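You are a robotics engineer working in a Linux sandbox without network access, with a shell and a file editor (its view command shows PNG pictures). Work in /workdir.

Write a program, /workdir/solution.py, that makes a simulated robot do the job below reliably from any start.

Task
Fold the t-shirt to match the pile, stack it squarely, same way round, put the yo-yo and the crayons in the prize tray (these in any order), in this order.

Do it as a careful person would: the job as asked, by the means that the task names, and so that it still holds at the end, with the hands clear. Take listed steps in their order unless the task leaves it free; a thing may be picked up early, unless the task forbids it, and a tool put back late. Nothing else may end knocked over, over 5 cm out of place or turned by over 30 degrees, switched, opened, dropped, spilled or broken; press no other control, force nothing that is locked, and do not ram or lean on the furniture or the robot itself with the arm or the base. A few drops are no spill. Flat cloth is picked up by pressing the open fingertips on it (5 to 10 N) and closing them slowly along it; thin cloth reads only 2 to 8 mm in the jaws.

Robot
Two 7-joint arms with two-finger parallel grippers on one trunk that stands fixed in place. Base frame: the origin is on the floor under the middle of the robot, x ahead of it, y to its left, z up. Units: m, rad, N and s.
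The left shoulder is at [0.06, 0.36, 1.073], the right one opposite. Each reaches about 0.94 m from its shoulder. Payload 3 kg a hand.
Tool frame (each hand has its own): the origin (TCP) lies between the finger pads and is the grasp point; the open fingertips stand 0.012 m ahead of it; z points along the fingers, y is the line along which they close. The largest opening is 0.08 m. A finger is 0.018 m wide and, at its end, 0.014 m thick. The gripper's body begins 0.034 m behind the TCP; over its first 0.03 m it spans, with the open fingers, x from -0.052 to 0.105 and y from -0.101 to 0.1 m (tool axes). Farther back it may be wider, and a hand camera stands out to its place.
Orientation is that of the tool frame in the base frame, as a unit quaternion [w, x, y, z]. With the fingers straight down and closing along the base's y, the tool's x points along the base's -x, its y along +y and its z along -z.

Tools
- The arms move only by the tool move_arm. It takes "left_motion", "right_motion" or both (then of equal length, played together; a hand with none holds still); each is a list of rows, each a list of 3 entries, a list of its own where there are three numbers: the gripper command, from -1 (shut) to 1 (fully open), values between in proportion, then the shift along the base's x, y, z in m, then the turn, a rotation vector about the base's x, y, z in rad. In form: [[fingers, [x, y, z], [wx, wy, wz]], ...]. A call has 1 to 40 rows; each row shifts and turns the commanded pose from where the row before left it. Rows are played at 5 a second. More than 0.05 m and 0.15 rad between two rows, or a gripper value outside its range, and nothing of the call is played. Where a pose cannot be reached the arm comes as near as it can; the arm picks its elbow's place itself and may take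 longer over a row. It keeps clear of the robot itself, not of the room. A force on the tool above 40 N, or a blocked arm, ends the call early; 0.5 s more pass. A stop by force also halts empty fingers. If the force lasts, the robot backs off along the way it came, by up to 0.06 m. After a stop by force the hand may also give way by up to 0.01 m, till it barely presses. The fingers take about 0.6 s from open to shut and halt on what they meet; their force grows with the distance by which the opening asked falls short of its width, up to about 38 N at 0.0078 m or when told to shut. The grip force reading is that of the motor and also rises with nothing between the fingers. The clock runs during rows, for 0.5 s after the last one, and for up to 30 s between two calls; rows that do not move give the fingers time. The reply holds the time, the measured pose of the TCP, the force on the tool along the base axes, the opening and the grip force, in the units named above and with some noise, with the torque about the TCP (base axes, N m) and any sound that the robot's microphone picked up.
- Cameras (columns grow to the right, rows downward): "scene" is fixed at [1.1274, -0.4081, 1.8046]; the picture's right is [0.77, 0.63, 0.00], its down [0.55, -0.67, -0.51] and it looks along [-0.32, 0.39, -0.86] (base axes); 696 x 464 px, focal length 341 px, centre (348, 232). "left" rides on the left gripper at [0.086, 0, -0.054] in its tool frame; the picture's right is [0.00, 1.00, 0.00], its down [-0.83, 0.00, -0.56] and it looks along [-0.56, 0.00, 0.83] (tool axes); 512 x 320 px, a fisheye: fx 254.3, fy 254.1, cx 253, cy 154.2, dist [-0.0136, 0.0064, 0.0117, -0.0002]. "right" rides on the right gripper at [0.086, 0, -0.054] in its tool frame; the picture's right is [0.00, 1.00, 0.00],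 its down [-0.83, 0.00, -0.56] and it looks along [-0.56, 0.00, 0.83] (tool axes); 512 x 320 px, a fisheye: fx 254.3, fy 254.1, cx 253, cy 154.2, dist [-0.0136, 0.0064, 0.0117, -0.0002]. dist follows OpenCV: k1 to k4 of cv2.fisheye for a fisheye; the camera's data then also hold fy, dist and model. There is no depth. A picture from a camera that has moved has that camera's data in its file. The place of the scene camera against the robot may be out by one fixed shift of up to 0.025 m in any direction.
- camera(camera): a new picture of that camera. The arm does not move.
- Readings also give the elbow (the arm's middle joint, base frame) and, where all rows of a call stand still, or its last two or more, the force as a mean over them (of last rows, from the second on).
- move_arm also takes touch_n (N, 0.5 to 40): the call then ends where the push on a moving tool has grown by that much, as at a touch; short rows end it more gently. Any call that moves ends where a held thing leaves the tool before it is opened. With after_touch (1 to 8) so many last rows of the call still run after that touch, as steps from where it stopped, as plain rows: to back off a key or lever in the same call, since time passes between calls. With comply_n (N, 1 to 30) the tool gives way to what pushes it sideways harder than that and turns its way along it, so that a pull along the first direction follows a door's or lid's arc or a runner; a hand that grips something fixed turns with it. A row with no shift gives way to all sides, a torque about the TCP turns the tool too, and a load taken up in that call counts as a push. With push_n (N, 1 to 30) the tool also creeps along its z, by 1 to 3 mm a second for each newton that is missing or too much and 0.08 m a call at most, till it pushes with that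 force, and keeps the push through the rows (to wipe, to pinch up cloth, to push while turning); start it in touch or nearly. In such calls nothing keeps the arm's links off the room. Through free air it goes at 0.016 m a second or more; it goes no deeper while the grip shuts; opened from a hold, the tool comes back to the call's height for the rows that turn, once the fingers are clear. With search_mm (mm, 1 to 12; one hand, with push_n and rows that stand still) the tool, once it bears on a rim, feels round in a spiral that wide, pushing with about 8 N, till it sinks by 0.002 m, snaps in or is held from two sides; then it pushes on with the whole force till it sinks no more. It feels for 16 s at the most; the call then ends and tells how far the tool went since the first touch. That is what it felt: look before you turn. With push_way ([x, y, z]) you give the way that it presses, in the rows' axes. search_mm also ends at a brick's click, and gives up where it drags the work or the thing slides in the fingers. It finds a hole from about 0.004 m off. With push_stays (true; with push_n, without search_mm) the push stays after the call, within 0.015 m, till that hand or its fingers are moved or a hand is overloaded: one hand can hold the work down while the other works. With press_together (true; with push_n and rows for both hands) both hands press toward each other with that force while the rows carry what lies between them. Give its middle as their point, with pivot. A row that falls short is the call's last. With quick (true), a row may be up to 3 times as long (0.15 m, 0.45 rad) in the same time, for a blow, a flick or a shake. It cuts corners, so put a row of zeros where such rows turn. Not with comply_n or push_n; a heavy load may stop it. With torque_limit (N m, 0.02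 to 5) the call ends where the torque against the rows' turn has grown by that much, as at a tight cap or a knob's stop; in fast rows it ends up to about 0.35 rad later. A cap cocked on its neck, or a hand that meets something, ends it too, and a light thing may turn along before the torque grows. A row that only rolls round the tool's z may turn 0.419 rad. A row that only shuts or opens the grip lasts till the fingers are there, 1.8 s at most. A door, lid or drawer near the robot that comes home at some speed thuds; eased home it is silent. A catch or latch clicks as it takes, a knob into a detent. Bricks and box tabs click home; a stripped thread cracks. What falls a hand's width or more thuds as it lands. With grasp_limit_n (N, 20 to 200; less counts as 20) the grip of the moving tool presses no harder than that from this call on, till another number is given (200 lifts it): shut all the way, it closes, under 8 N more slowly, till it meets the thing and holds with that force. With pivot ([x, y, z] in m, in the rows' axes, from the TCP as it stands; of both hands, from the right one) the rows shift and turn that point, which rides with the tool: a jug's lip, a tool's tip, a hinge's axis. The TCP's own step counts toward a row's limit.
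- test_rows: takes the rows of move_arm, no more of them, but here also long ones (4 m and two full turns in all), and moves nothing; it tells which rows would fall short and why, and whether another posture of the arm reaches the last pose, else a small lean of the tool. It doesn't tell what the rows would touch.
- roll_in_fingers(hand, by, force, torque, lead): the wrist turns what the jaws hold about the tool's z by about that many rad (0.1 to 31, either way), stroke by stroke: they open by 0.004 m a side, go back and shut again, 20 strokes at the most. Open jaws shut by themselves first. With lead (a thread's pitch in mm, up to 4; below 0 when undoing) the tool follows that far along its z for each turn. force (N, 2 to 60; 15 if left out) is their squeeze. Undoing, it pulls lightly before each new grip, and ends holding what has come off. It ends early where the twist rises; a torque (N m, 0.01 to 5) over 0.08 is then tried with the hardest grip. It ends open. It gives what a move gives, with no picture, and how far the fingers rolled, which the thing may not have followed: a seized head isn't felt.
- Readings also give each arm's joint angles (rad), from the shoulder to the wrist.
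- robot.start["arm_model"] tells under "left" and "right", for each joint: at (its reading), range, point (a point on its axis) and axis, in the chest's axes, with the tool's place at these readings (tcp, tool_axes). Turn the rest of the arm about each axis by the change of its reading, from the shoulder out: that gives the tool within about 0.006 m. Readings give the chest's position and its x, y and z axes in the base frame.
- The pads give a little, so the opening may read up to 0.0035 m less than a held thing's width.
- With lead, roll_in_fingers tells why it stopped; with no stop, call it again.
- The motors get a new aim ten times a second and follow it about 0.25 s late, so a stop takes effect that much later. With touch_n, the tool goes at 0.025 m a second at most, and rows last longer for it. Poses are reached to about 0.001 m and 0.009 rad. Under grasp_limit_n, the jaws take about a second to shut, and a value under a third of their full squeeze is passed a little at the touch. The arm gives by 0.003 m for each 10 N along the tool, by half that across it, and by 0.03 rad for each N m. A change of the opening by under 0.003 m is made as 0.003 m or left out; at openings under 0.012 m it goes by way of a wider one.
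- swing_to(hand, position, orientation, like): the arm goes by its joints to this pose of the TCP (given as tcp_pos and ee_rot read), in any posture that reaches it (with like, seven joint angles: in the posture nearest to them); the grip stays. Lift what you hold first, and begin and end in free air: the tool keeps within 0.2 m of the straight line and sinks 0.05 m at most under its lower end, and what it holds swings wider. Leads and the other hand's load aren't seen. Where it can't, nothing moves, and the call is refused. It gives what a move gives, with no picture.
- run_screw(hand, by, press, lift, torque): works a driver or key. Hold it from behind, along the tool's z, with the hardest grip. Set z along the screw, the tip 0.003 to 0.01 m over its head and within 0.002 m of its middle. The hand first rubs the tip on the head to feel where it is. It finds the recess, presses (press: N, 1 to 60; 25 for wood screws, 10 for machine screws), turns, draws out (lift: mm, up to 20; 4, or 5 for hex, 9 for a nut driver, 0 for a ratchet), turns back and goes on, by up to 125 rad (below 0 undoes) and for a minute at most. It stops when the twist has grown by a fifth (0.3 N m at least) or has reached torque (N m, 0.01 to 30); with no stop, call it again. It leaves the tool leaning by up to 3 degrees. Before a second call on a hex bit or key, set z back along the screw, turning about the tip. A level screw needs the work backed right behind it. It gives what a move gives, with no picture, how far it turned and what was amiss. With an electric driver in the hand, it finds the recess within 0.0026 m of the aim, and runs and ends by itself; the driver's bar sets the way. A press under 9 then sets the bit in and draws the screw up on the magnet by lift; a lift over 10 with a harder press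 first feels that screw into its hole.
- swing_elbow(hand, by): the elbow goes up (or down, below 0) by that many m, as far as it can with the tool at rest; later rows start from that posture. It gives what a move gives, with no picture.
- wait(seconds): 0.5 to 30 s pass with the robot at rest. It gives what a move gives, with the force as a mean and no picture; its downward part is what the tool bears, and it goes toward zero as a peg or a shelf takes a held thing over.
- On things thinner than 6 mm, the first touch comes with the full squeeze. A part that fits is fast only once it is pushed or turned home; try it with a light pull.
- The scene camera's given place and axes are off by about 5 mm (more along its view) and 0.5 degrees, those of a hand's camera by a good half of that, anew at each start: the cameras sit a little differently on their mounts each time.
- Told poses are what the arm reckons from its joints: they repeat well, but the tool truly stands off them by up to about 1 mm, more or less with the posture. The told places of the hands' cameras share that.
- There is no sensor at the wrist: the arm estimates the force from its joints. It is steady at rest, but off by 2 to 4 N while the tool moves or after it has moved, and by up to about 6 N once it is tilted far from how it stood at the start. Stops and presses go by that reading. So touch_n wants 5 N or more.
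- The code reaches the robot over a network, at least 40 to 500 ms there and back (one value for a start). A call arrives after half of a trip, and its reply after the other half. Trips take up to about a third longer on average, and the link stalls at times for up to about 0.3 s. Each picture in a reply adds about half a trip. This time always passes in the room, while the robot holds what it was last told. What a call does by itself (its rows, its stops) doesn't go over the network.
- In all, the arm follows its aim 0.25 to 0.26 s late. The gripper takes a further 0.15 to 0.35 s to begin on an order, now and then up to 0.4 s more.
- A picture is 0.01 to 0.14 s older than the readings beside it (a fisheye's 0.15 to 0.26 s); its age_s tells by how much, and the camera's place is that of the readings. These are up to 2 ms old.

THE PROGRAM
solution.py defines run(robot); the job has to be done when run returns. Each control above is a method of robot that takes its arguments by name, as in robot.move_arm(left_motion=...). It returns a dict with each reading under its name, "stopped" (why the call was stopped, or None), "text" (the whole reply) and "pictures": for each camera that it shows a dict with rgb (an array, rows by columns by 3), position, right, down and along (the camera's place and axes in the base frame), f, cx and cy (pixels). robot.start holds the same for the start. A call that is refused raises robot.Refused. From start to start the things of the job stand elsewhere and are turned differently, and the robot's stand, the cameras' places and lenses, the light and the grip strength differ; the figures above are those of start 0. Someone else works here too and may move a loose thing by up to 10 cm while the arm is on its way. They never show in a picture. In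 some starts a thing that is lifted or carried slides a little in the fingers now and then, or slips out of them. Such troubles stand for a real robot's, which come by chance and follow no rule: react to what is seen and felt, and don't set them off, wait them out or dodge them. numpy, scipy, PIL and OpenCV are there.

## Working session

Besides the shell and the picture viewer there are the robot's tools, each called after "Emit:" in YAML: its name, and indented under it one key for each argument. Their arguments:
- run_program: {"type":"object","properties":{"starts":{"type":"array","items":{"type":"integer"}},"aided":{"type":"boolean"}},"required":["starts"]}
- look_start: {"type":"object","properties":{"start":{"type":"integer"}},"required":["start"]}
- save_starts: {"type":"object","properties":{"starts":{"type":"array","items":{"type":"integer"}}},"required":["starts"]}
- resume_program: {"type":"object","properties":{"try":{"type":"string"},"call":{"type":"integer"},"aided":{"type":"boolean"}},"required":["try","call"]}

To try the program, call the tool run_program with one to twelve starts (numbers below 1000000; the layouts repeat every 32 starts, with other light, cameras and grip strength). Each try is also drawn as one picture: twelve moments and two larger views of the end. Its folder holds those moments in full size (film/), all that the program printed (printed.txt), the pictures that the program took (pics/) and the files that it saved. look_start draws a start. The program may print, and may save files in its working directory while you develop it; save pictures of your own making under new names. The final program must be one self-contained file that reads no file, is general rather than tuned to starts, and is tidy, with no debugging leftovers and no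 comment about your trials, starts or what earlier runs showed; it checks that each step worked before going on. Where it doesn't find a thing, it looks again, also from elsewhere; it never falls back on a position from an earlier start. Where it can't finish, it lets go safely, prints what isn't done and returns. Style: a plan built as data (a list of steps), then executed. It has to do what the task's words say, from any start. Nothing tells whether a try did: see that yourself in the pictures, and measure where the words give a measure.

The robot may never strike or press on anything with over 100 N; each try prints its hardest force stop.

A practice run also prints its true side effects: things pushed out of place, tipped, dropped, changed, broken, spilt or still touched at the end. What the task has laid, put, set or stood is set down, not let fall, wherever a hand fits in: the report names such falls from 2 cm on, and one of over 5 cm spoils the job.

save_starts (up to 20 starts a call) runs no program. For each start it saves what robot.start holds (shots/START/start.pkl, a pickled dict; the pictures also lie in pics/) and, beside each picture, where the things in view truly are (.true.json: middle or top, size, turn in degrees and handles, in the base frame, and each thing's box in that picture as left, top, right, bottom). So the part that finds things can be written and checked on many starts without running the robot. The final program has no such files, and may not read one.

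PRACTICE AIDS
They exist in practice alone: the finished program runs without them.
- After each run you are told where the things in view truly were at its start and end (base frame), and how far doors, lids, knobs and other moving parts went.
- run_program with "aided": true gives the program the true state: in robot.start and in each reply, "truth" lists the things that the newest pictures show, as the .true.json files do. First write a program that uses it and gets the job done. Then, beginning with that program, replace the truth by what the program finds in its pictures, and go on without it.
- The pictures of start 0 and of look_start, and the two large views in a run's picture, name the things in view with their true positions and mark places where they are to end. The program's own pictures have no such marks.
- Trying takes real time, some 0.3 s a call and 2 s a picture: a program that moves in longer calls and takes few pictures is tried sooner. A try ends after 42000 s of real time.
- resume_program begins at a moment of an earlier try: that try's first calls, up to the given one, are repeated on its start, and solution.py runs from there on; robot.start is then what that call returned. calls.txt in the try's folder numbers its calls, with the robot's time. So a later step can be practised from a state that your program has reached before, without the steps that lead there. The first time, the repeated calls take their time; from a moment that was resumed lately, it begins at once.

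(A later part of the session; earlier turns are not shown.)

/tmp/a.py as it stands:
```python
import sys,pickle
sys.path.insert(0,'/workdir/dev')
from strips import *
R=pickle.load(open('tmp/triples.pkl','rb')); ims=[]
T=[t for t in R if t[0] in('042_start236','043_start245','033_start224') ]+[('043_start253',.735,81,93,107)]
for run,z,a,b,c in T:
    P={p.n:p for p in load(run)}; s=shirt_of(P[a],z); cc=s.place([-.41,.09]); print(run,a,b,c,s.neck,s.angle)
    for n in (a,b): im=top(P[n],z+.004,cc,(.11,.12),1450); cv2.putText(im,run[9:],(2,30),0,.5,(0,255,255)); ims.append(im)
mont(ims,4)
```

```bash
cd /workdir; sed -n '/STEP lay the shirt flat/,$p' runs/055_start1008/log.txt | cut -c1-220 | head -40; cat src/e_work.py
```

```text
STEP lay the shirt flat
 45 travel     t=144.9 r=138 l [ 0.42   0.58   1.25   0.    -0.2    0.004] F[0.2, -0.2, 0.3] w80.1 q[ 0.1 -0.3 -0.5  1.9 -0.2  1.7 -0.4] r [ 0.482 -0.301  1.255  0.004 -0.368 -0.001] F[-0.8, -3.0, 0.4] w80.1 q[-0.4 -0.2 
 46 p011_right
   flat? False 0.11553587646710117 0.0 0.2558139534883721 [np.float64(0.6585365853658537), np.float64(0.0)]
draw_out right [ 0.301 -0.308] 0.00105195692441427 [ 0.46 -0.63] 4.785429543843367
   path cost [(np.float64(0.39), 0.39)]
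 47 test [array([ 2.939, -0.392,  0.08 ])] every row is in reach
 48 travel     t=155.1 r=152 l [ 0.42   0.58   1.25  -0.    -0.2    0.004] F[-0.9, -0.7, 0.2] w80.1 q[ 0.1 -0.3 -0.5  1.9 -0.2  1.7 -0.4] r [ 0.301 -0.308  0.8    2.936 -0.462  0.064] F[0.3, -0.6, -0.9] w45.1 q[ 0.   0.1
 49 pinch      t=157.3 r=173 r [ 0.301 -0.309  0.753  2.943 -0.39   0.087] F[-0.7, 1.0, 7.0] w44.9 q[ 0.   0.2  0.2  2.9  0.3  0.4 -3.1]  
 50 pinch      t=160.4 r=207 r [ 0.302 -0.308  0.753  2.946 -0.386  0.084] F[0.7, 2.4, 9.1] w3.3 q[ 0.   0.2  0.2  2.9  0.3  0.4 -3.1]  
 51 lift_and_l t=168.1 r=292 r [ 0.416 -0.049  1.312  0.066  0.004  0.002] F[-0.3, -0.4, 0.7] w3.1 q[-0.8 -0.6  1.   1.7  0.5  1.8  0.2]  
 53 lift_and_l t=174.5 r=358 r [ 0.46  -0.624  0.781  0.074 -0.     0.004] F[-2.5, -0.5, -1.5] w3.1 q[-1.   0.4  0.4  2.4 -0.5  0.3 -0.3]  
 54 travel     t=179.9 r=411 l [ 0.477 -0.182  1.108 -0.002 -0.338 -0.006] F[-0.4, -1.6, -0.6] w80.1 q[0.6 0.6 0.3 1.1 0.1 1.7 0.9]  
 55 p013_left
spread 0.4881091556388127 0.015580033676534974 [ 0.655 -0.39 ] 0.5230405634586777
   path cost [(np.float64(0.18), 0.12, 0.06)]
 56 test [array([-1.401,  0.   ,  0.   ]), array([0.074, 0.   , 0.   ])] left hand would fall short: row 11, 12, 13 (row 11: the arm would meet the other arm; short by 0.004 m and 0.0 rad; another posture of the arm reac
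 57 test [array([-1.401,  0.   ,  0.   ]), array([-0.296,  0.   ,  0.   ])] left hand would fall short: row 11, 12, 13, 14 (row 11: the arm would meet the other arm; short by 0.004 m and 0.0 rad; another posture of the a
 58 test [array([-1.401,  0.   ,  0.   ]), array([0.444, 0.   , 0.   ])] left hand would fall short: row 12, 13 (row 12: the arm would meet the other arm; short by 0.105 m and 0.175 rad; another posture of the arm reache
 59 test [array([-1.401,  0.067, -0.394]), array([0.074, 0.   , 0.   ])] left hand would fall short: row 12, 13, 14, 15, 16 (row 12: the arm would meet the other arm; short by 0.106 m and 0.14 rad; another posture of the
 60 test [array([-1.401,  0.   ,  0.   ]), array([-0.666,  0.   ,  0.   ])] left hand would fall short: row 12, 13 (row 12: the arm would meet the other arm; short by 0.105 m and 0.175 rad; another posture of the arm rea
 61 test [array([-1.401, -0.067,  0.394]), array([0.074, 0.   , 0.   ])] left hand would fall short: row 12, 13 (row 12: the arm would meet the other arm; short by 0.106 m and 0.297 rad; another posture of the arm reache
 62 test [array([-1.401,  0.   ,  0.   ]), array([0.814, 0.   , 0.   ])] left hand would fall short: row 12, 13 (row 12: the arm would meet the other arm; short by 0.101 m and 0.175 rad; another posture of the arm reache
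 63 test [array([-1.771,  0.   ,  0.   ]), array([0.074, 0.   , 0.   ])] left hand would fall short: row 11, 12, 13, 14, 15 (row 11: the arm would meet the other arm; short by 0.003 m and 0.0 rad; another posture of the 
 64 travel     t=190.2 r=524 l [ 0.417 -0.137  0.799 -1.776  0.003 -0.   ] F[0.5, -1.4, 0.5] w35.2 q[ 0.6  0.6  0.4  2.  -0.4  0.6 -0.6]  
 65 pinch      t=192.4 r=546 l [ 0.416 -0.137  0.751 -1.765  0.003 -0.   ] F[-0.6, -0.2, 5.3] w35.2 q[ 0.6  0.8  0.3  1.9 -0.4  0.5 -0.5]  
 66 pinch      t=194.9 r=573 l [ 0.417 -0.138  0.751 -1.766  0.001 -0.002] F[-0.3, -2.5, 6.4] w3.5 q[ 0.6  0.8  0.3  1.9 -0.4  0.5 -0.5]  
 67 lift_and_l t=199.1 r=621 l [ 0.261 -0.296  1.121 -1.49  -0.005 -0.02 ] F[1.2, -0.8, 0.1] w3.5 q[ 0.8  0.5  0.6  1.4 -0.2  1.4 -0.1] r [ 0.434 -0.76   1.13   0.401  0.     0.   ] F[-1.3, 1.3, -1.7] w3.1 q[-1.2 -0.   0
 68 lift_and_l t=200.2 r=631 l [ 0.261 -0.296  1.12  -1.485 -0.003 -0.019] F[1.0, -1.1, -0.1] w3.5 q[ 0.8  0.5  0.6  1.4 -0.2  1.3 -0.1] r [ 0.433 -0.767  1.131  0.415  0.     0.   ] F[0.1, 0.7, -1.1] w3.1 q[-1.2 -0.   0
 69 lift_and_l t=201.3 r=639 l [ 0.261 -0.296  1.12  -1.485 -0.003 -0.019] F[1.4, -1.1, 0.0] w3.5 q[ 0.8  0.5  0.6  1.4 -0.2  1.3 -0.1] r [ 0.43  -0.775  1.135  0.441  0.     0.   ] F[0.2, 0.3, -1.3] w3.1 q[-1.3 -0.   0.
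trouble a move ended early (out of reach)
 70 back_off   t=202.4 r=646 l [ 0.261 -0.296  1.12  -1.485 -0.003 -0.019] F[1.3, -1.1, 0.1] w3.5 q[ 0.8  0.5  0.6  1.4 -0.2  1.3 -0.1]  
 71 back_off   t=203.5 r=654 r [ 0.43  -0.775  1.135  0.441  0.     0.   ] F[0.2, 0.2, -1.3] w3.1 q[-1.3 -0.   0.4  1.9  0.   1.2 -1.3]  
 72 back_off   t=204.7 r=663 l [ 0.261 -0.296  1.12  -1.485 -0.003 -0.019] F[1.2, -1.0, -0.1] w3.5 q[ 0.8  0.5  0.6  1.4 -0.2  1.4 -0.1] r [ 0.43  -0.775  1.111  0.44   0.     0.   ] F[-0.6, 0.8, -0.4] w3.1 q[-1.2 -0.   
 73 back_off   t=205.7 r=672 l [ 0.261 -0.296  1.12  -1.485 -0.003 -0.019] F[1.3, -1.1, 0.0] w3.5 q[ 0.8  0.5  0.6  1.4 -0.2  1.4 -0.1] r [ 0.43  -0.775  1.088  0.44   0.    -0.002] F[-1.8, -1.3, 0.5] w3.1 q[-1.2  0.   0
 74 back_off   t=207.0 r=683 l [ 0.261 -0.296  1.12  -1.485 -0.003 -0.019] F[0.9, -1.6, -0.3] w3.5 q[ 0.8  0.5  0.6  1.4 -0.2  1.4 -0.1] r [ 0.43  -0.775  1.063  0.45   0.     0.   ] F[0.2, 0.1, -0.6] w3.1 q[-1.2  0.   0
STEP lay the shirt flat
 75 travel     t=212.9 r=742 l [ 0.42   0.58   1.251 -0.004 -0.196  0.004] F[0.2, -1.8, -1.3] w3.3 q[-0.1 -0.3 -0.4  1.9 -0.2  1.7 -0.4] r [ 0.515 -0.369  1.254 -0.002 -0.368 -0.002] F[1.2, 0.7, 0.2] w80.1 q[-0.9 -0.1  0
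 76 untwist right 215.6 [-0.9 -0.1  0.8  1.6  0.   2.  -0.1] [-0.1 -0.1  0.1  1.6 -0.   2.  -0. ] [-0.     0.     0.    -0.    -0.002  0.   ] None
 77 p014_right
# ---------------------------------------------------------------- looking and handling

PINCH_GAP, PINCH_HEIGHT, PINCH_FORCE = 0.035, FINGERTIP + 0.0011, 25
HELD_WIDTH = 0.0008
SWING_ROWS = 6
# A lift, per waypoint: its share of the way across and of the way up.
LIFT = np.array([[0, 0], [0.02, 0.25], [0.2, 0.65], [0.45, 0.9], [0.7, 1.0]])
STRAIGHT_LIFT = np.array([[0, 0], [0, 0.5], [0, 0.95], [0.3, 1.0], [0.65, 1.0]])
# A lay keeps the hanging cloth slanting, so that its lower edge trails. Per waypoint: the way still to go and the
# height, each as a share of the hanging length plus a distance.
LAY = np.array([[1.0, 0.035, 1.0, 0.03], [0.74, 0.012, 0.87, 0.012], [0.37, 0.012, 0.58, 0.012],
                [0.09, 0.012, 0.24, 0.014], [0.0, 0.006, 0.0, 0.045], [0.0, 0.0, 0.0, 0.022]])


@dataclass
class Grip:
    """The line along which the jaws close, their route as rows of [x, y, height, turn], and any lean on the way."""
    closing: np.ndarray
    route: np.ndarray
    leans: np.ndarray = 0


def fingertip_drop(tilt):
    """How far the lowest edge of the fingertips is below the tool's centre."""
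    return FINGERTIP * np.cos(tilt) + 0.007 * abs(np.sin(tilt))


def descent(hanging, under_hand):
    """A lay's waypoints as (way to go, height), given the length of all that hangs and of the part under this hand."""
    heights = LAY[:, 2] * hanging + LAY[:, 3]
    to_go, marks = (LAY[:, ::2] * under_hand + LAY[:, 1::2])[::-1].T
    return np.c_[np.interp(heights, marks, to_go) + np.maximum(heights - marks[-1], 0), heights]


def lay_routes(places, goals, descents, direction, turn=None, base=0.0, lift=LIFT):
    """Routes that lift the cloth till it hangs free and lay it out in that direction, trailing behind the hands."""
    places, goals = np.array(places), np.array(goals)
    if turn is None:
        turn = wrap(bearing(goals[0] - goals[1]) - bearing(places[0] - places[1]))
    lays = np.array([[np.r_[goal - direction * back, base + up, turn] for back, up in waypoints]
                     for goal, waypoints in zip(goals, descents)])
    before, after, low = places.mean(0), lays[:, 0, :2].mean(0), PINCH_HEIGHT

    def lifted(place, top, across, up):
        offset = (1 - across) * (place - before) + across * turned(top[:2] - after, -turn)
        middle = before + across * (after - before)
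        return np.r_[middle + turned(offset, across * turn), low + up * (top[2] - low), across * turn]
    return [np.array([*(lifted(place, lay[0], *shares) for shares in lift), *lay]) for place, lay in zip(places, lays)]


class Worker:
    def __init__(self, robot):
        self.arms, self.table = Arms(robot), None
        self.home = self.berth = self.half_width = self.smooth_print = self.work_area = None
        self.first_corner = self.shirt = self.heading = self.strip = self.stacking = self.on_pile = None

    # ---- looking

    def look(self, target, distance, hand=None):
        """A picture from above the target. Unless a hand is named, the nearer one looks and the other makes room."""
        target = at_height(target, self.table.z)
        goals = {}
        if hand is None:
            hand = 'left' if target[1] > 0 else 'right'
            goals[OTHER[hand]] = ASIDE[OTHER[hand]]
        goals[hand] = viewing_pose(hand, target, distance)
        self.arms.gap[hand] = WIDE_OPEN
        self.arms.travel(goals, self.table.z + 0.14)
        for raised in goals:
            self.arms.untwist(raised)
        return self.arms.picture(hand)

    def survey(self):
        self.arms.travel(LOOKOUT, 1.15)
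        pictures = [self.arms.picture(hand) for hand in SIDE]
        z = height_where_views_agree(pictures, 'table', np.arange(0.55, 0.95, 0.005), GRID[::4, ::4])
        self.table = Table(pictures, z)
        extent = self.table.extent
        for ahead, aside in ((0.1, 0.22), (-0.15, 0.3), (0.25, 0.1)):
            for side in SIDE.values():
                pictures.append(self.look(extent.place(extent.size * [ahead, aside * side]), 0.6))
            self.table = Table(pictures, z)
            missing = {'shirt', 'pile', *HEIGHT} - set(self.table.things)
            log('survey', z, self.table.things)  #dbg
            if not missing:
                return
        raise Trouble('not found: ' + ', '.join(sorted(missing)))

    def feel_height(self, place, guess):
        """Touches down with the fingertips and returns the height of what they met."""
        hand = max(SIDE, key=lambda h: reach_to_spare(h, place, UPRIGHT_REACH))
        outward = bearing(place - SHOULDER[hand][:2])
        above = pose_at(hand, at_height(place, guess + FINGERTIP + 0.03), outward, level=True)
        self.arms.travel({**ASIDE, hand: above}, guess + 0.14)
        if not self.arms.touch_down(hand, 0.1):
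            raise Trouble('felt nothing to touch')
        pose = self.arms.pose(hand)
        self.arms.move({hand: above})
        return pose[2] - fingertip_drop(length(pose[4:]))

    def feel_table(self):
        places = GRID[::8, ::8].reshape(-1, 2)
        spare = np.max([reach_to_spare(hand, places, UPRIGHT_REACH) for hand in SIDE], 0)
        room = np.minimum(self.table.room(places), self.table.things['shirt'].outside(places))
        z = self.feel_height(places[np.minimum(spare, room).argmax()], self.table.z)
        rough, self.table = self.table, Table(self.table.pictures, z)
        self.table.things = {**rough.things, **self.table.things}
        log('table z', self.table.z)  #dbg

    def shirt_in(self, picture):
        table = self.table
        view = picture.from_above(table.z + 0.004)
        eye = picture.position
        toward_eye = (eye[:2] - GRID) * table.pile_height / (eye[2] - table.z)
        pile = np.minimum(*(table.things['pile'].outside(places) for places in (GRID, GRID + toward_eye))) < 0.012
        region = (table.from_edge > -0.05) & ~pile
        found = things_in(view, 'cloth', region)
        if not found:
            return None
        shirt = Shirt(found[0], view, ~view['seen'] | ~region)
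        table.things['shirt'] = Box.around(shirt.outline)
        draw(self, picture, shirt)  #dbg
        return shirt

    def see_shirt(self, height=0.6):
        target = self.table.things['shirt'].centre
        for distance in (height, 0.6, 0.6):
            shirt = self.shirt_in(self.look(target, distance))
            off_centre = length(self.table.things['shirt'].centre - target)
            if shirt and (off_centre < 0.15 if shirt.true_edge.all() else off_centre < 0.03 and distance >= 0.6):
                break
            target = self.table.things['shirt'].centre if shirt else self.table.extent.centre
        if not shirt:
            raise Trouble('the shirt is not in sight')
        return shirt

    # ---- handling cloth

    def postures(self, hand, grip):
        """Each way in which a hand could follow its route, as (cost, poses, room taken)."""
        free, closing = self.arms.gap[hand] > 0, grip.closing
        if not free:
            closing = way(self.arms.pose(hand)[3] + np.pi / 2)
        choices = [(abs(skew) * (1 if free else 0.3), yaw, tilt)
                   for skew, tilt in product(angles_about(0, 1.5, 0.37), (0, 0.4, -0.4, -0.7))
                   for yaw in yaws_for(hand, grip.route[0], turned(closing, skew))
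                   if free or abs(yaw - self.arms.pose(hand)[3]) < 1.6]
        for cost, yaw, tilt in choices:
            leans = tilt * way(yaw + grip.route[:, 3]) + grip.leans
            path = np.array([pose_at(hand, [x, y, self.table.z + z], yaw + turn, leans[i], free and i == 0)
                             for i, (x, y, z, turn) in enumerate(grip.route)])
            twist, slope = np.abs(path[:, 3] - middle_yaw(hand, path)).max(), abs(tool_axes(path[-1])[2, 1])
            cost += 0.1 * twist + 20 * max(0, twist - YAW_PLAY) + 0.5 * length(path[0, 4:]) + 0.1 * abs(tilt) + slope
            cost += 150 * overstretch(hand, path[:, :3], path[:, 4:]).max()
            DBG and log('     ', hand, round(yaw, 2), tilt, round(twist, 2), overstretch(hand, path[:, :3], path[:, 4:]).max(), [self.table.clash(pose, PINCH_GAP) for pose in path[[0, -1]]], cost)  #dbg
            path[0, 2] += fingertip_drop(length(path[0, 4:])) - FINGERTIP
            path[-1, 2] += max(0.026 * slope, 0.1 * slope - 0.02)
            cost += 100 * (free * self.table.clash(path[0], PINCH_GAP) + self.table.clash(path[-1], PINCH_GAP))
            yield cost, path, hand_balls(path)

    def plan_paths(self, options, most_cost=2.5):
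        """The poses for the best of the options (each a grip for one hand or both) that the arms can carry out."""
        plans = []
        for grips in options:
            ways = [[p for p in self.postures(hand, grip) if p[0] < most_cost] for hand, grip in grips.items()]
            for picks in product(*ways):
                costs, paths, balls = zip(*picks)
                paths, cost = dict(zip(grips, paths)), sum(costs)
                if len(picks) == 2:
                    crossed = (paths['right'] - paths['left'])[:, 1].max()
                    cost += 12 * crowding(*balls) + 20 * max(0, crossed - 0.07)
                plans.append((cost, paths))
                plans[-1] += (costs,)  #dbg
        plans.sort(key=lambda plan: plan[0])
        log('   path cost', [(round(p[0], 2), *np.round(p[2], 2).tolist()) for p in plans[:1]]); plans = [p[:2] for p in plans]  #dbg
        for cost, paths in plans[:30]:
            if cost < 6 and self.arms.shortfall(paths) < 0.004:
                return paths
        raise OutOfReach('the cloth is out of reach')

    def pinch(self, paths, gap=PINCH_GAP, thickness=HELD_WIDTH, step=0.009):
        """The free hands press their open fingertips on the cloth where their paths begin, and shut them.

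        A hand that catches less than the thickness tries again, with its path moved a step toward the middle."""
        arms = self.arms
        hands = [hand for hand in paths if arms.gap[hand]]
        idle = {hand: pose for hand, pose in ASIDE.items() if hand not in paths}
        arms.gap.update(dict.fromkeys(hands, gap))
        above = {hand: shifted(hand, paths[hand][0], [0, 0, 0.05]) for hand in hands}
        arms.travel({**idle, **above}, self.table.z + 0.14)
        for retries in (2, 1, 0):
            arms.move({hand: paths[hand][0] for hand in hands}, speed=0.05, ease=2)
            arms.jaws(hands, 0, grasp_limit_n=PINCH_FORCE)
            hands = [hand for hand in hands if arms.width(hand) < thickness]
            if not (hands and retries):
                break
            arms.jaws(hands, gap + 0.008)
            for hand in hands:
                middle = self.table.things['shirt'].centre if idle else paths[OTHER[hand]][:, :2]
                paths[hand][:, :3] += at_height(step * unit(middle - paths[hand][:, :2]), -0.0004)
            with suppress(Trouble):
                arms.move({hand: shifted(hand, paths[hand][0], -0.04 * tool_axes(paths[hand][0])[:, 2])
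                           for hand in hands}, speed=0.1)
        self.check_held(paths)

    def check_held(self, hands):
        for hand in hands:
            if self.arms.width(hand) < HELD_WIDTH:
                raise Trouble(f'the {hand} hand holds no cloth')

    def let_go(self, hands, stroke=(0, 0)):
        """Opens the jaws a little and strokes the pinched pleat over as they leave."""
        self.arms.jaws(hands, max(map(self.arms.width, hands)) + 0.02)
        poses = {hand: self.arms.pose(hand) for hand in hands}
        with suppress(Trouble):
            self.arms.move({hand: [shifted(hand, pose, at_height(stroke, up)) for up in (0.006, 0.05)]
                            for hand, pose in poses.items()}, speed=0.12)

    def lift_and_lay(self, paths, taut=False, speed=0.22):
        arms, top = self.arms, len(LIFT)
        arms.move({hand: path[1:top + 1] for hand, path in paths.items()}, speed, SWING_ROWS)
        self.check_held(paths)
        if taut:
            stretch = self.pull_taut()
            paths = {hand: [shifted(hand, pose, stretch[hand]) for pose in path] for hand, path in paths.items()}
        snap(self)  #dbg
        arms.move({hand: path[top + 1:] for hand, path in paths.items()}, speed, SWING_ROWS - 1)
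        self.check_held(paths)

    def pull_taut(self):
        """The hands draw apart till they feel the cloth. Returns the shifts that leave it just straight."""
        poses = {hand: self.arms.pose(hand) for hand in SIDE}
        outward = {hand: side * at_height(unit((poses['left'] - poses['right'])[:2]), 0) for hand, side in SIDE.items()}
        apart = {hand: shifted(hand, poses[hand], 0.035 * outward[hand]) for hand in SIDE}
        self.arms.move(apart, speed=0.012, touch_n=5)
        log('   taut', [round(length((self.arms.pose(h) - poses[h])[:3]), 4) for h in SIDE])  #dbg
        return {hand: (self.arms.pose(hand) - poses[hand])[:3] - 0.003 * outward[hand] for hand in SIDE}


def snap(w):  #dbg
    p = w.arms.robot.camera(camera='scene')['pictures']['scene']; w.arms.calls += 1; w.arms.shots += 1; cv2.imwrite('s%03d.png' % w.arms.shots, p['rgb'][..., ::-1])  #dbg
def draw(w, picture, shirt=None, marks=(), z=0.004, centre=None, size=(300, 240), tag=''):  #dbg
    im = cv2.remap(np.ascontiguousarray(picture.rgb[..., ::-1]), *picture.pixels(at_height(GRID, w.table.z + z)), cv2.INTER_LINEAR)  #dbg
    px = lambda p: tuple(np.rint((p - ORIGIN) / CELL).astype(int)[::-1].tolist())  #dbg
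    if shirt:  #dbg
        centre = w.table.things['shirt'].centre; tag += ' %.2f' % shirt.merit(shirt.neck, shirt.angle)  #dbg
        for p, g in list(zip(shirt.place(PATTERN), shirt.gaps))[::2]: cv2.circle(im, px(p), 0, (255, 0, 0) if g < 0.018 else (0, 0, 255), -1)  #dbg
    for p in marks: cv2.circle(im, px(p), 0, (255, 255, 255), -1)  #dbg
    im = cv2.getRectSubPix(im, size, tuple(map(float, px(centre))))[::-1, ::-1].copy()  #dbg
    cv2.putText(im, tag, (2, size[1] - 4), 0, 0.4, (0, 255, 255), 1); cv2.imwrite('o%03d.png' % w.arms.shots, im)  #dbg
```

```bash
cd /workdir && cat src/c_arms.py; cat tmp/a.py; cat dev/real.py
```

```text
# ---------------------------------------------------------------- the arms
# A pose is [x, y, z, yaw, lean x, lean y]. At yaw 0 the jaws close along y and the camera is on the robot's side;
# the lean is how far, and which way, the fingers point away from straight down.

SIDE = {'left': 1, 'right': -1}
OTHER = {'left': 'right', 'right': 'left'}
SHOULDER = {hand: np.array([0.06, 0.36 * side, 1.073]) for hand, side in SIDE.items()}
WRIST_BACK, WRIST_ASIDE = 0.207, 0.088
EASY_STRETCH, UTMOST_STRETCH, SAFE_STRETCH = (0.26, 0.695), (0.26, 0.714), (0.24, 0.715)
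UPRIGHT_REACH, LEANING_REACH, RAISED_REACH = (0.31, 0.78), (0.22, 0.85), (0.2, 0.89)
NEAR_HAND_REACH, FAR_HAND_REACH, STACKING_REACH = (0.33, 0.85), (0.25, 0.77), (0.23, 0.85)
YAW_MIDDLE, YAW_PLAY = -0.785, 2.65
FINGERTIP, WIDE_OPEN = 0.012, 0.08
CAMERA_PLACE, CAMERA_SIGHT = np.array([0.086, 0, -0.054]), unit([-0.36, 0, 0.93])
HAND_BALLS = np.array([[0, 0.065, -0.065], [0, -0.065, -0.065], [0.07, 0, -0.065], [0, 0, -0.14], [0, 0, -0.25]])
BALL_RADII = np.array([0.07, 0.07, 0.07, 0.09, 0.17])
ROW_TIME, OUT_OF_REACH = 0.2, 'out of reach'
LOOKOUT = {hand: np.array([0.52, 0.36 * side, 1.33, 0, -0.42, 0]) for hand, side in SIDE.items()}
ASIDE = {hand: np.array([0.42, 0.58 * side, 1.25, 0, -0.2, 0]) for hand, side in SIDE.items()}


def tool_axes(pose):
    turn = Rotation.from_rotvec([pose[5], -pose[4], 0]) * Rotation.from_rotvec([0, 0, pose[3]])
    return turn.as_matrix() * [-1, 1, -1]


def overstretch(hand, position, leans, limits=EASY_STRETCH):
    """How much too near to the shoulder, or too far from it, the wrist would be."""
    tilt = length(leans)[..., None]
    fingers = np.concatenate([leans * np.sinc(tilt / np.pi), -np.cos(tilt)], -1)
    arm = position - WRIST_BACK * fingers - SHOULDER[hand]
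    stretch = np.hypot((arm * fingers).sum(-1), length(np.cross(arm, fingers)) - WRIST_ASIDE)
    return np.maximum(np.maximum(limits[0] - stretch, stretch - limits[1]), 0)


def pose_at(hand, position, yaw, lean=(0, 0), level=False, limits=EASY_STRETCH):
    """A pose with as little added lean as the reach asks for. A level one keeps both fingertips equally high."""
    position = np.asarray(position, float)
    direction = way(yaw) if level else unit((position - SHOULDER[hand])[:2])
    added = np.linspace(-1.2, 1.2, 241)
    leans = lean + added[:, None] * direction
    allowed = (length(leans) <= max(0.8, length(lean))) & ((leans @ direction <= 0.43) | (not level))
    cost = overstretch(hand, position, leans, limits) + 1e-3 * np.abs(added) + ~allowed
    return np.r_[position, yaw, leans[cost.argmin()]]


def reach_to_spare(hand, points, reach=LEANING_REACH):
    radius = length(np.asarray(points)[..., :2] - SHOULDER[hand][:2])
    return np.minimum(radius - reach[0], reach[1] - radius)


def middle_yaw(hand, position):
    return bearing(position[..., :2] - SHOULDER[hand][:2]) + SIDE[hand] * YAW_MIDDLE


def yaws_for(hand, position, closing):
    """The yaws within the wrist's range at which the jaws close along the given line."""
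    middle = middle_yaw(hand, position)
    offsets = wrap(bearing(closing) + np.array([np.pi, -np.pi]) / 2 - middle)
    return middle + offsets[np.abs(offsets) < YAW_PLAY]


def hand_balls(path):
    """The room that a hand and its wrist want at each pose, as the middles of some balls."""
    return np.array([pose[:3] + HAND_BALLS @ tool_axes(pose).T for pose in path])


def crowding(one, other):
    return np.max(BALL_RADII + BALL_RADII[:, None] - length(one[:, None] - other[:, :, None]), initial=0)


def viewing_pose(hand, target, height):
    """The hand's camera looks at the target from that height: from straight above, or as nearly as the arm reaches."""
    for share in np.arange(0, 0.7, 0.02):
        eye = target + at_height(share * (SHOULDER[hand] - target), height)
        lean = np.array([np.arctan2(target[0] - eye[0], height) + np.arcsin(CAMERA_SIGHT[0]), 0])
        position = eye - tool_axes(np.r_[eye, 0, lean]) @ CAMERA_PLACE
        if not overstretch(hand, position, lean, (0, EASY_STRETCH[1])):
            break
    return pose_at(hand, position, 0, lean)


def shifted(hand, pose, by):
    return pose_at(hand, pose[:3] + by, pose[3], pose[4:])


class Arms:
    def __init__(self, robot):
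        self.robot, self.reading, self.casts = robot, robot.start, {}
        self.gap = {hand: self.width(hand) for hand in SIDE}
        self.gap = {h: 0. if robot.start[h + '_grasp_force'] > 3 else self.gap[h] for h in SIDE}; self.calls = self.shots = 0; self.t0 = time.time(); self.truth = {}  #dbg

    def width(self, hand):
        return self.reading[hand + '_gripper_width']

    def pose(self, hand):
        position = np.array(self.reading[hand + '_tcp_pos'])
        axes = Rotation.from_quat(np.roll(self.reading[hand + '_ee_rot'], -1)).as_matrix()
        lean = axes[:2, 2] / np.sinc(np.arccos(np.clip(-axes[2, 2], -1, 1)) / np.pi)
        yaw = bearing(-Rotation.from_rotvec([-lean[1], lean[0], 0]).apply(axes[:, 0]))
        middle = middle_yaw(hand, position)
        return np.r_[position, middle + wrap(yaw - middle), lean]

    def rows(self, hand, poses):
        axes = [tool_axes(pose) for pose in poses]
        fingers = float(np.clip(2 * self.gap[hand] / WIDE_OPEN - 1, -1, 1))
        return [[fingers, (poses[i + 1] - poses[i])[:3].tolist(),
                 Rotation.from_matrix(axes[i + 1] @ axes[i].T).as_rotvec().tolist()] for i in range(len(poses) - 1)]

    def play(self, rows, **options):
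        """Returns why the rows were cut short, if they were."""
        for first in range(0, max(map(len, rows.values())), 40):
            motions = {hand + '_motion': own[first:first + 40] for hand, own in rows.items()}
            self.reading = self.robot.move_arm(**motions, **options)
            d = self.reading; self.calls += 1; log('%3d %-10s t=%.1f r=%.0f' % (self.calls, [n for n in (sys._getframe(k).f_code.co_name for k in range(2, 7)) if n not in ('play', 'follow', 'move', 'jaws', '<listcomp>')][0][:10], d['clock'], time.time() - self.t0), *['%s %s F%s w%.1f q%s' % (h[0], self.pose(h), d[h + '_contact_force'], d[h + '_gripper_width'] * 1e3, np.round(d[h + '_joint angles'], 1)) for h in rows], (d['stopped'] or '')[:70], [l[:260] for l in d['text'].split('\n') if 'reach' in l or 'sound' in l or 'thud' in l] or '')  #dbg
            if self.reading['stopped'] or OUT_OF_REACH in self.reading['text']:
                return self.reading['stopped'] or OUT_OF_REACH
        return None

    def move(self, paths, speed=0.22, ease=1, **options):
        """The hands go together through their poses. Ease is the number of rows over which the speed changes."""
        paths = {hand: np.atleast_2d(path) for hand, path in paths.items()}
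        count = max(map(len, paths.values()))
        stops = np.stack([np.vstack([self.pose(hand), path] + [path[-1]] * (count - len(path)))
                          for hand, path in paths.items()], 1)
        track = [stops[:1]] * ease
        for start, end in zip(stops, stops[1:]):
            step = end - start
            seconds = max(length(step[:, :3]).max() / speed, length(step[:, 3:] * [1, 1.2, 1.2]).max() / 0.65, ROW_TIME)
            track.append(np.linspace(start, end, int(np.ceil(seconds / ROW_TIME)) + 1)[1:])
        track = np.concatenate(track + [stops[-1:]] * (ease - 1))
        track = np.array([track[i:i + ease].mean(0) for i in range(len(track) - ease + 1)])
        track = np.array([[pose_at(hand, pose[:3], pose[3], pose[4:], limits=SAFE_STRETCH)
                           for hand, pose in zip(paths, poses)] for poses in track])
        for _ in range(3):
            stopped = self.follow(list(paths), track, **options)
            now = np.array([self.pose(hand) for hand in paths])
            reached = length((track - now)[..., :3]).sum(1).argmin()
            if stopped != OUT_OF_REACH or reached > len(track) - 3:
                break
            track = np.concatenate([[now], track[reached + 2:]])
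        if not options and length((track[-1] - now)[:, :3]).max() > 0.015:
            raise Trouble(f'a move ended early ({stopped})')
        return stopped

    def follow(self, hands, track, **options):
        """Plays a track of poses, with any step that is too long for a row split up."""
        steps = np.diff(track, axis=0)
        sizes = np.maximum(length(steps[..., :3]) / 0.049, length(steps[..., 3:] * [1, 1.2, 1.2]) / 0.135).max(1)
        pieces = [np.linspace(start, end, int(size) + 2)[1:] for start, end, size in zip(track, track[1:], sizes)]
        track = np.concatenate([track[:1], *pieces])
        return self.play({hand: self.rows(hand, track[:, i]) for i, hand in enumerate(hands)}, **options)

    def shortfall(self, paths):
        """By how much the arms would miss these poses, going there from where they are. An idle one goes aside."""
        motions, count = {}, max(map(len, paths.values()))
        for hand in SIDE:
            path = paths.get(hand, [ASIDE[hand]] * count)
            approach = np.linspace(self.pose(hand), shifted(hand, path[0], [0, 0, 0.12]), 7)
            approach[1:] = [pose_at(hand, pose[:3], pose[3], pose[4:]) for pose in approach[1:]]
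            motions[hand + '_motion'] = self.rows(hand, [*approach, *path])
        misses = re.findall(r'short by (\S+) m and (\S+) rad', (text := self.robot.test_rows(**motions)['text']))
        self.calls += 1; log('%3d test' % self.calls, [p[0][3:] for p in paths.values()], text[:170].replace('\n', '|'))  #dbg
        return max((float(metres) + 0.1 * float(angle) for metres, angle in misses), default=float('short' in text))

    def jaws(self, hands, gap, **options):
        self.gap.update(dict.fromkeys(hands, gap))
        self.play({hand: self.rows(hand, [self.pose(hand)] * 2) for hand in hands}, **options)

    def touch_down(self, hand, distance, force=6):
        """Lowers the hand; returns whether it met something. One stop may be noise, so it takes two at one height."""
        lowest, last = self.pose(hand) - [0, 0, distance, 0, 0, 0], np.inf
        while self.move({hand: lowest}, speed=0.008, touch_n=force):
            if last - self.pose(hand)[2] < 0.002:
                return True
            last = self.pose(hand)[2]
        return False

    def travel(self, goals, safe_z):
        """Through free air: up to the safe height, across, and down. Hands that are close draw apart to turn."""
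        def ways_out(poses):
            between = np.sum([SIDE[hand] * at_height(pose, 0) for hand, pose in poses.items()], 0)
            apart = unit(between) * max(0, 0.36 - length(between)) / 2 * (len(poses) == 2)
            for hand, pose in poses.items():
                off_trunk = max(0, 0.3 - pose[0]) * (SIDE[hand] * pose[1] < 0.1)
                raised = shifted(hand, pose, [off_trunk, 0, max(0, safe_z - pose[2])])
                yield [raised, shifted(hand, raised, SIDE[hand] * apart)] if apart.any() else [raised]
        leaving, coming = ways_out({hand: self.pose(hand) for hand in goals}), ways_out(goals)
        self.move({hand: [*out, *back[::-1], goals[hand]] for hand, out, back in zip(goals, leaving, coming)}, ease=2)

    def untwist(self, hand):
        """With the hand in free air, brings a stray elbow back over the line from shoulder to hand."""
        joints, pose = self.reading[hand + '_joint angles'], self.pose(hand)
        swing = -SIDE[hand] * float(bearing(pose[:3] - SHOULDER[hand]))
        if abs(joints[2]) > 0.55:
            like = [swing, 0, 0, joints[3], 0, joints[5], float(np.clip(swing + SIDE[hand] * pose[3], -2.8, 2.8))]
            with suppress(self.robot.Refused):
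                self.calls += 1  #dbg
                self.reading = self.robot.swing_to(hand=hand, position=self.reading[hand + '_tcp_pos'],
                                                   orientation=self.reading[hand + '_ee_rot'], like=like)
            log('%3d untwist' % self.calls, hand, self.reading['clock'], np.round(joints, 1), np.round(self.reading[hand + '_joint angles'], 1), self.pose(hand) - pose, self.reading['stopped'])  #dbg

    def picture(self, hand, gap=WIDE_OPEN):
        if self.width(hand) < gap - 0.003:
            self.jaws([hand], gap)
        reply = self.robot.camera(camera=hand)
        self.calls += 1; self.shots += 1; p = reply['pictures'][hand]; name = 'p%03d_%s' % (self.shots, hand); pickle.dump(dict(p, truth=reply.get('truth')), open(name + '.pkl', 'wb')); cv2.imwrite(name + '.png', p['rgb'][..., ::-1]); log('%3d' % self.calls, name, *[{k: v for k, v in t.items() if k not in ('name', 'box', 'corners')} for t in reply.get('truth') or [] if t['name'] == 'orange t-shirt'])  #dbg
        picture = Picture(reply['pictures'][hand], self.casts.get(hand))
        self.casts[hand] = picture.cast
        return picture


import sys,time; sys.path.insert(0,'/workdir/dev')
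from real import *
from multiprocessing import Pool
def one(st):
    job=dstate('054_start%d'%st,400); out=[st]
    if st in (400,272,1008,1040): job.table.things['pile']=job.piles[1]
    job.berth=next(job.berths(),None)
    m,neck,a=job.lay_site(('right','left'),job.fold_line(-1),job.home.centre,TOYS); out+=[round(m,2),neck,round(a,2)]
    b,job.berth=job.berth,None; out+=[round(job.lay_site(('right','left'),job.fold_line(-1),job.home.centre,TOYS)[0],2)]; job.berth=b
    for n,p in zip(TOYS,([.72,-.62],[.8,-.62])): job.table.things[n].centre=np.array(p)
    job.strip=job.strips[0] if job.strips and st!=1040 else Box(neck+WAIST*way(a),np.array([.485,.21]),a)
    job.shirt=type('S',(),{'outline':along_edges(job.strip.corners(),.005)}); job.table.things['shirt']=job.strip; lib.log=lambda *a:0
    try:
        t=time.time(); job.berth,sh=job.choose_berth(); job.strip.centre=job.strip.centre+sh; out+=[job.berth.centre,round(job.berth.angle,2),sh,sample(job.table.from_edge,job.strip.centre),round(time.time()-t)]
    except Trouble as e: out+=[e]
    return out,plan_picture(job,str(st),[neck+turned(PATTERN,a)])[:,:500]
with Pool(2) as p: R=p.map(one,(416,418,226,400,272,1008,1040,360,40))
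for r in R: print(*r[0])
mont([cv2.resize(r[1],None,fx=.8,fy=.8,interpolation=cv2.INTER_AREA) for r in R],3)
"""the planner's state rebuilt from a final-form run's pictures"""
import sys,re,pickle; sys.path.insert(0,'/workdir/dev')
import lib
from lib import *
from pics import load,top,mont
from truths import truth
from fake import Fake
lib.draw=lambda *a,**k:None
def state(run,st,strip=False):
    P=load(run); r=Fake(st); job=Job(r); z=truth(st)['yo-yo']['foot_top_z'][0]
    job.table=Table(P[:4],z); job.table.pile_height=.041; it=iter(P[4:]); job.look=lambda *a,**k:next(it)
    job.home=job.see_pile(); job.half_width=job.home.size[1]/2-.0055; job.P=P
    return job
def plan_picture(job,name,extra=()):
    t=job.table; im=np.zeros(GRID.shape[:2]+(3,),np.uint8); im[t.top]=(90,140,90); im[t.fixtures]=(200,200,200)
    px=lambda p: np.int32(np.rint((np.asarray(p)-ORIGIN)/CELL))[...,::-1]
    for h in SIDE:
        for r in (.25,.78,.85,.89): cv2.circle(im,px(SHOULDER[h][:2]).tolist(),int(r/CELL),(255,255,0) if h=='left' else (255,0,255),1)
    for n,b in t.things.items(): cv2.polylines(im,[px(b.corners())],True,(0,140,255) if n in('pile','shirt') else (0,0,255),2)
    for b in (job.berth,job.home,*extra):
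        if b is None: continue
        cv2.polylines(im,[px(b.corners() if isinstance(b,Box) else b)],True,(255,255,255),1)
        if isinstance(b,Box): cv2.line(im,px(b.centre).tolist(),px(b.place([.1,0])).tolist(),(255,255,255),1)
    im=im[80:480,0:620][::-1,::-1].copy(); cv2.putText(im,name,(5,40),0,1.,(0,255,255),2); return im
def dstate(run,st):
    import glob
    d='/workdir/runs/'+run; t=open(d+'/log.txt').read(); z=float(re.search(r'table z (\S+)',t)[1]); P=[];casts={}
    for f in sorted(glob.glob(d+'/p0*.pkl'))[:5]:
        h=f[:-4].split('_')[-1]; p=Picture(pickle.load(open(f,'rb')),casts.get(h)); casts[h]=p.cast; P.append(p)
    job=Job(Fake(st)); job.table=Table(P[:4],z); job.table.pile_height=.041; E=lambda s:eval(s,{'Box':Box,'array':np.array,'np':np})
    job.piles=[E(l) for l in re.findall(r'^pile (.*)',t,re.M)]; job.strips=[E(l) for l in re.findall(r'strip (Box.*) widths',t)]
    job.home=job.table.things['pile']=job.piles[0]; job.half_width=job.home.size[1]/2-.0055
    return job
```

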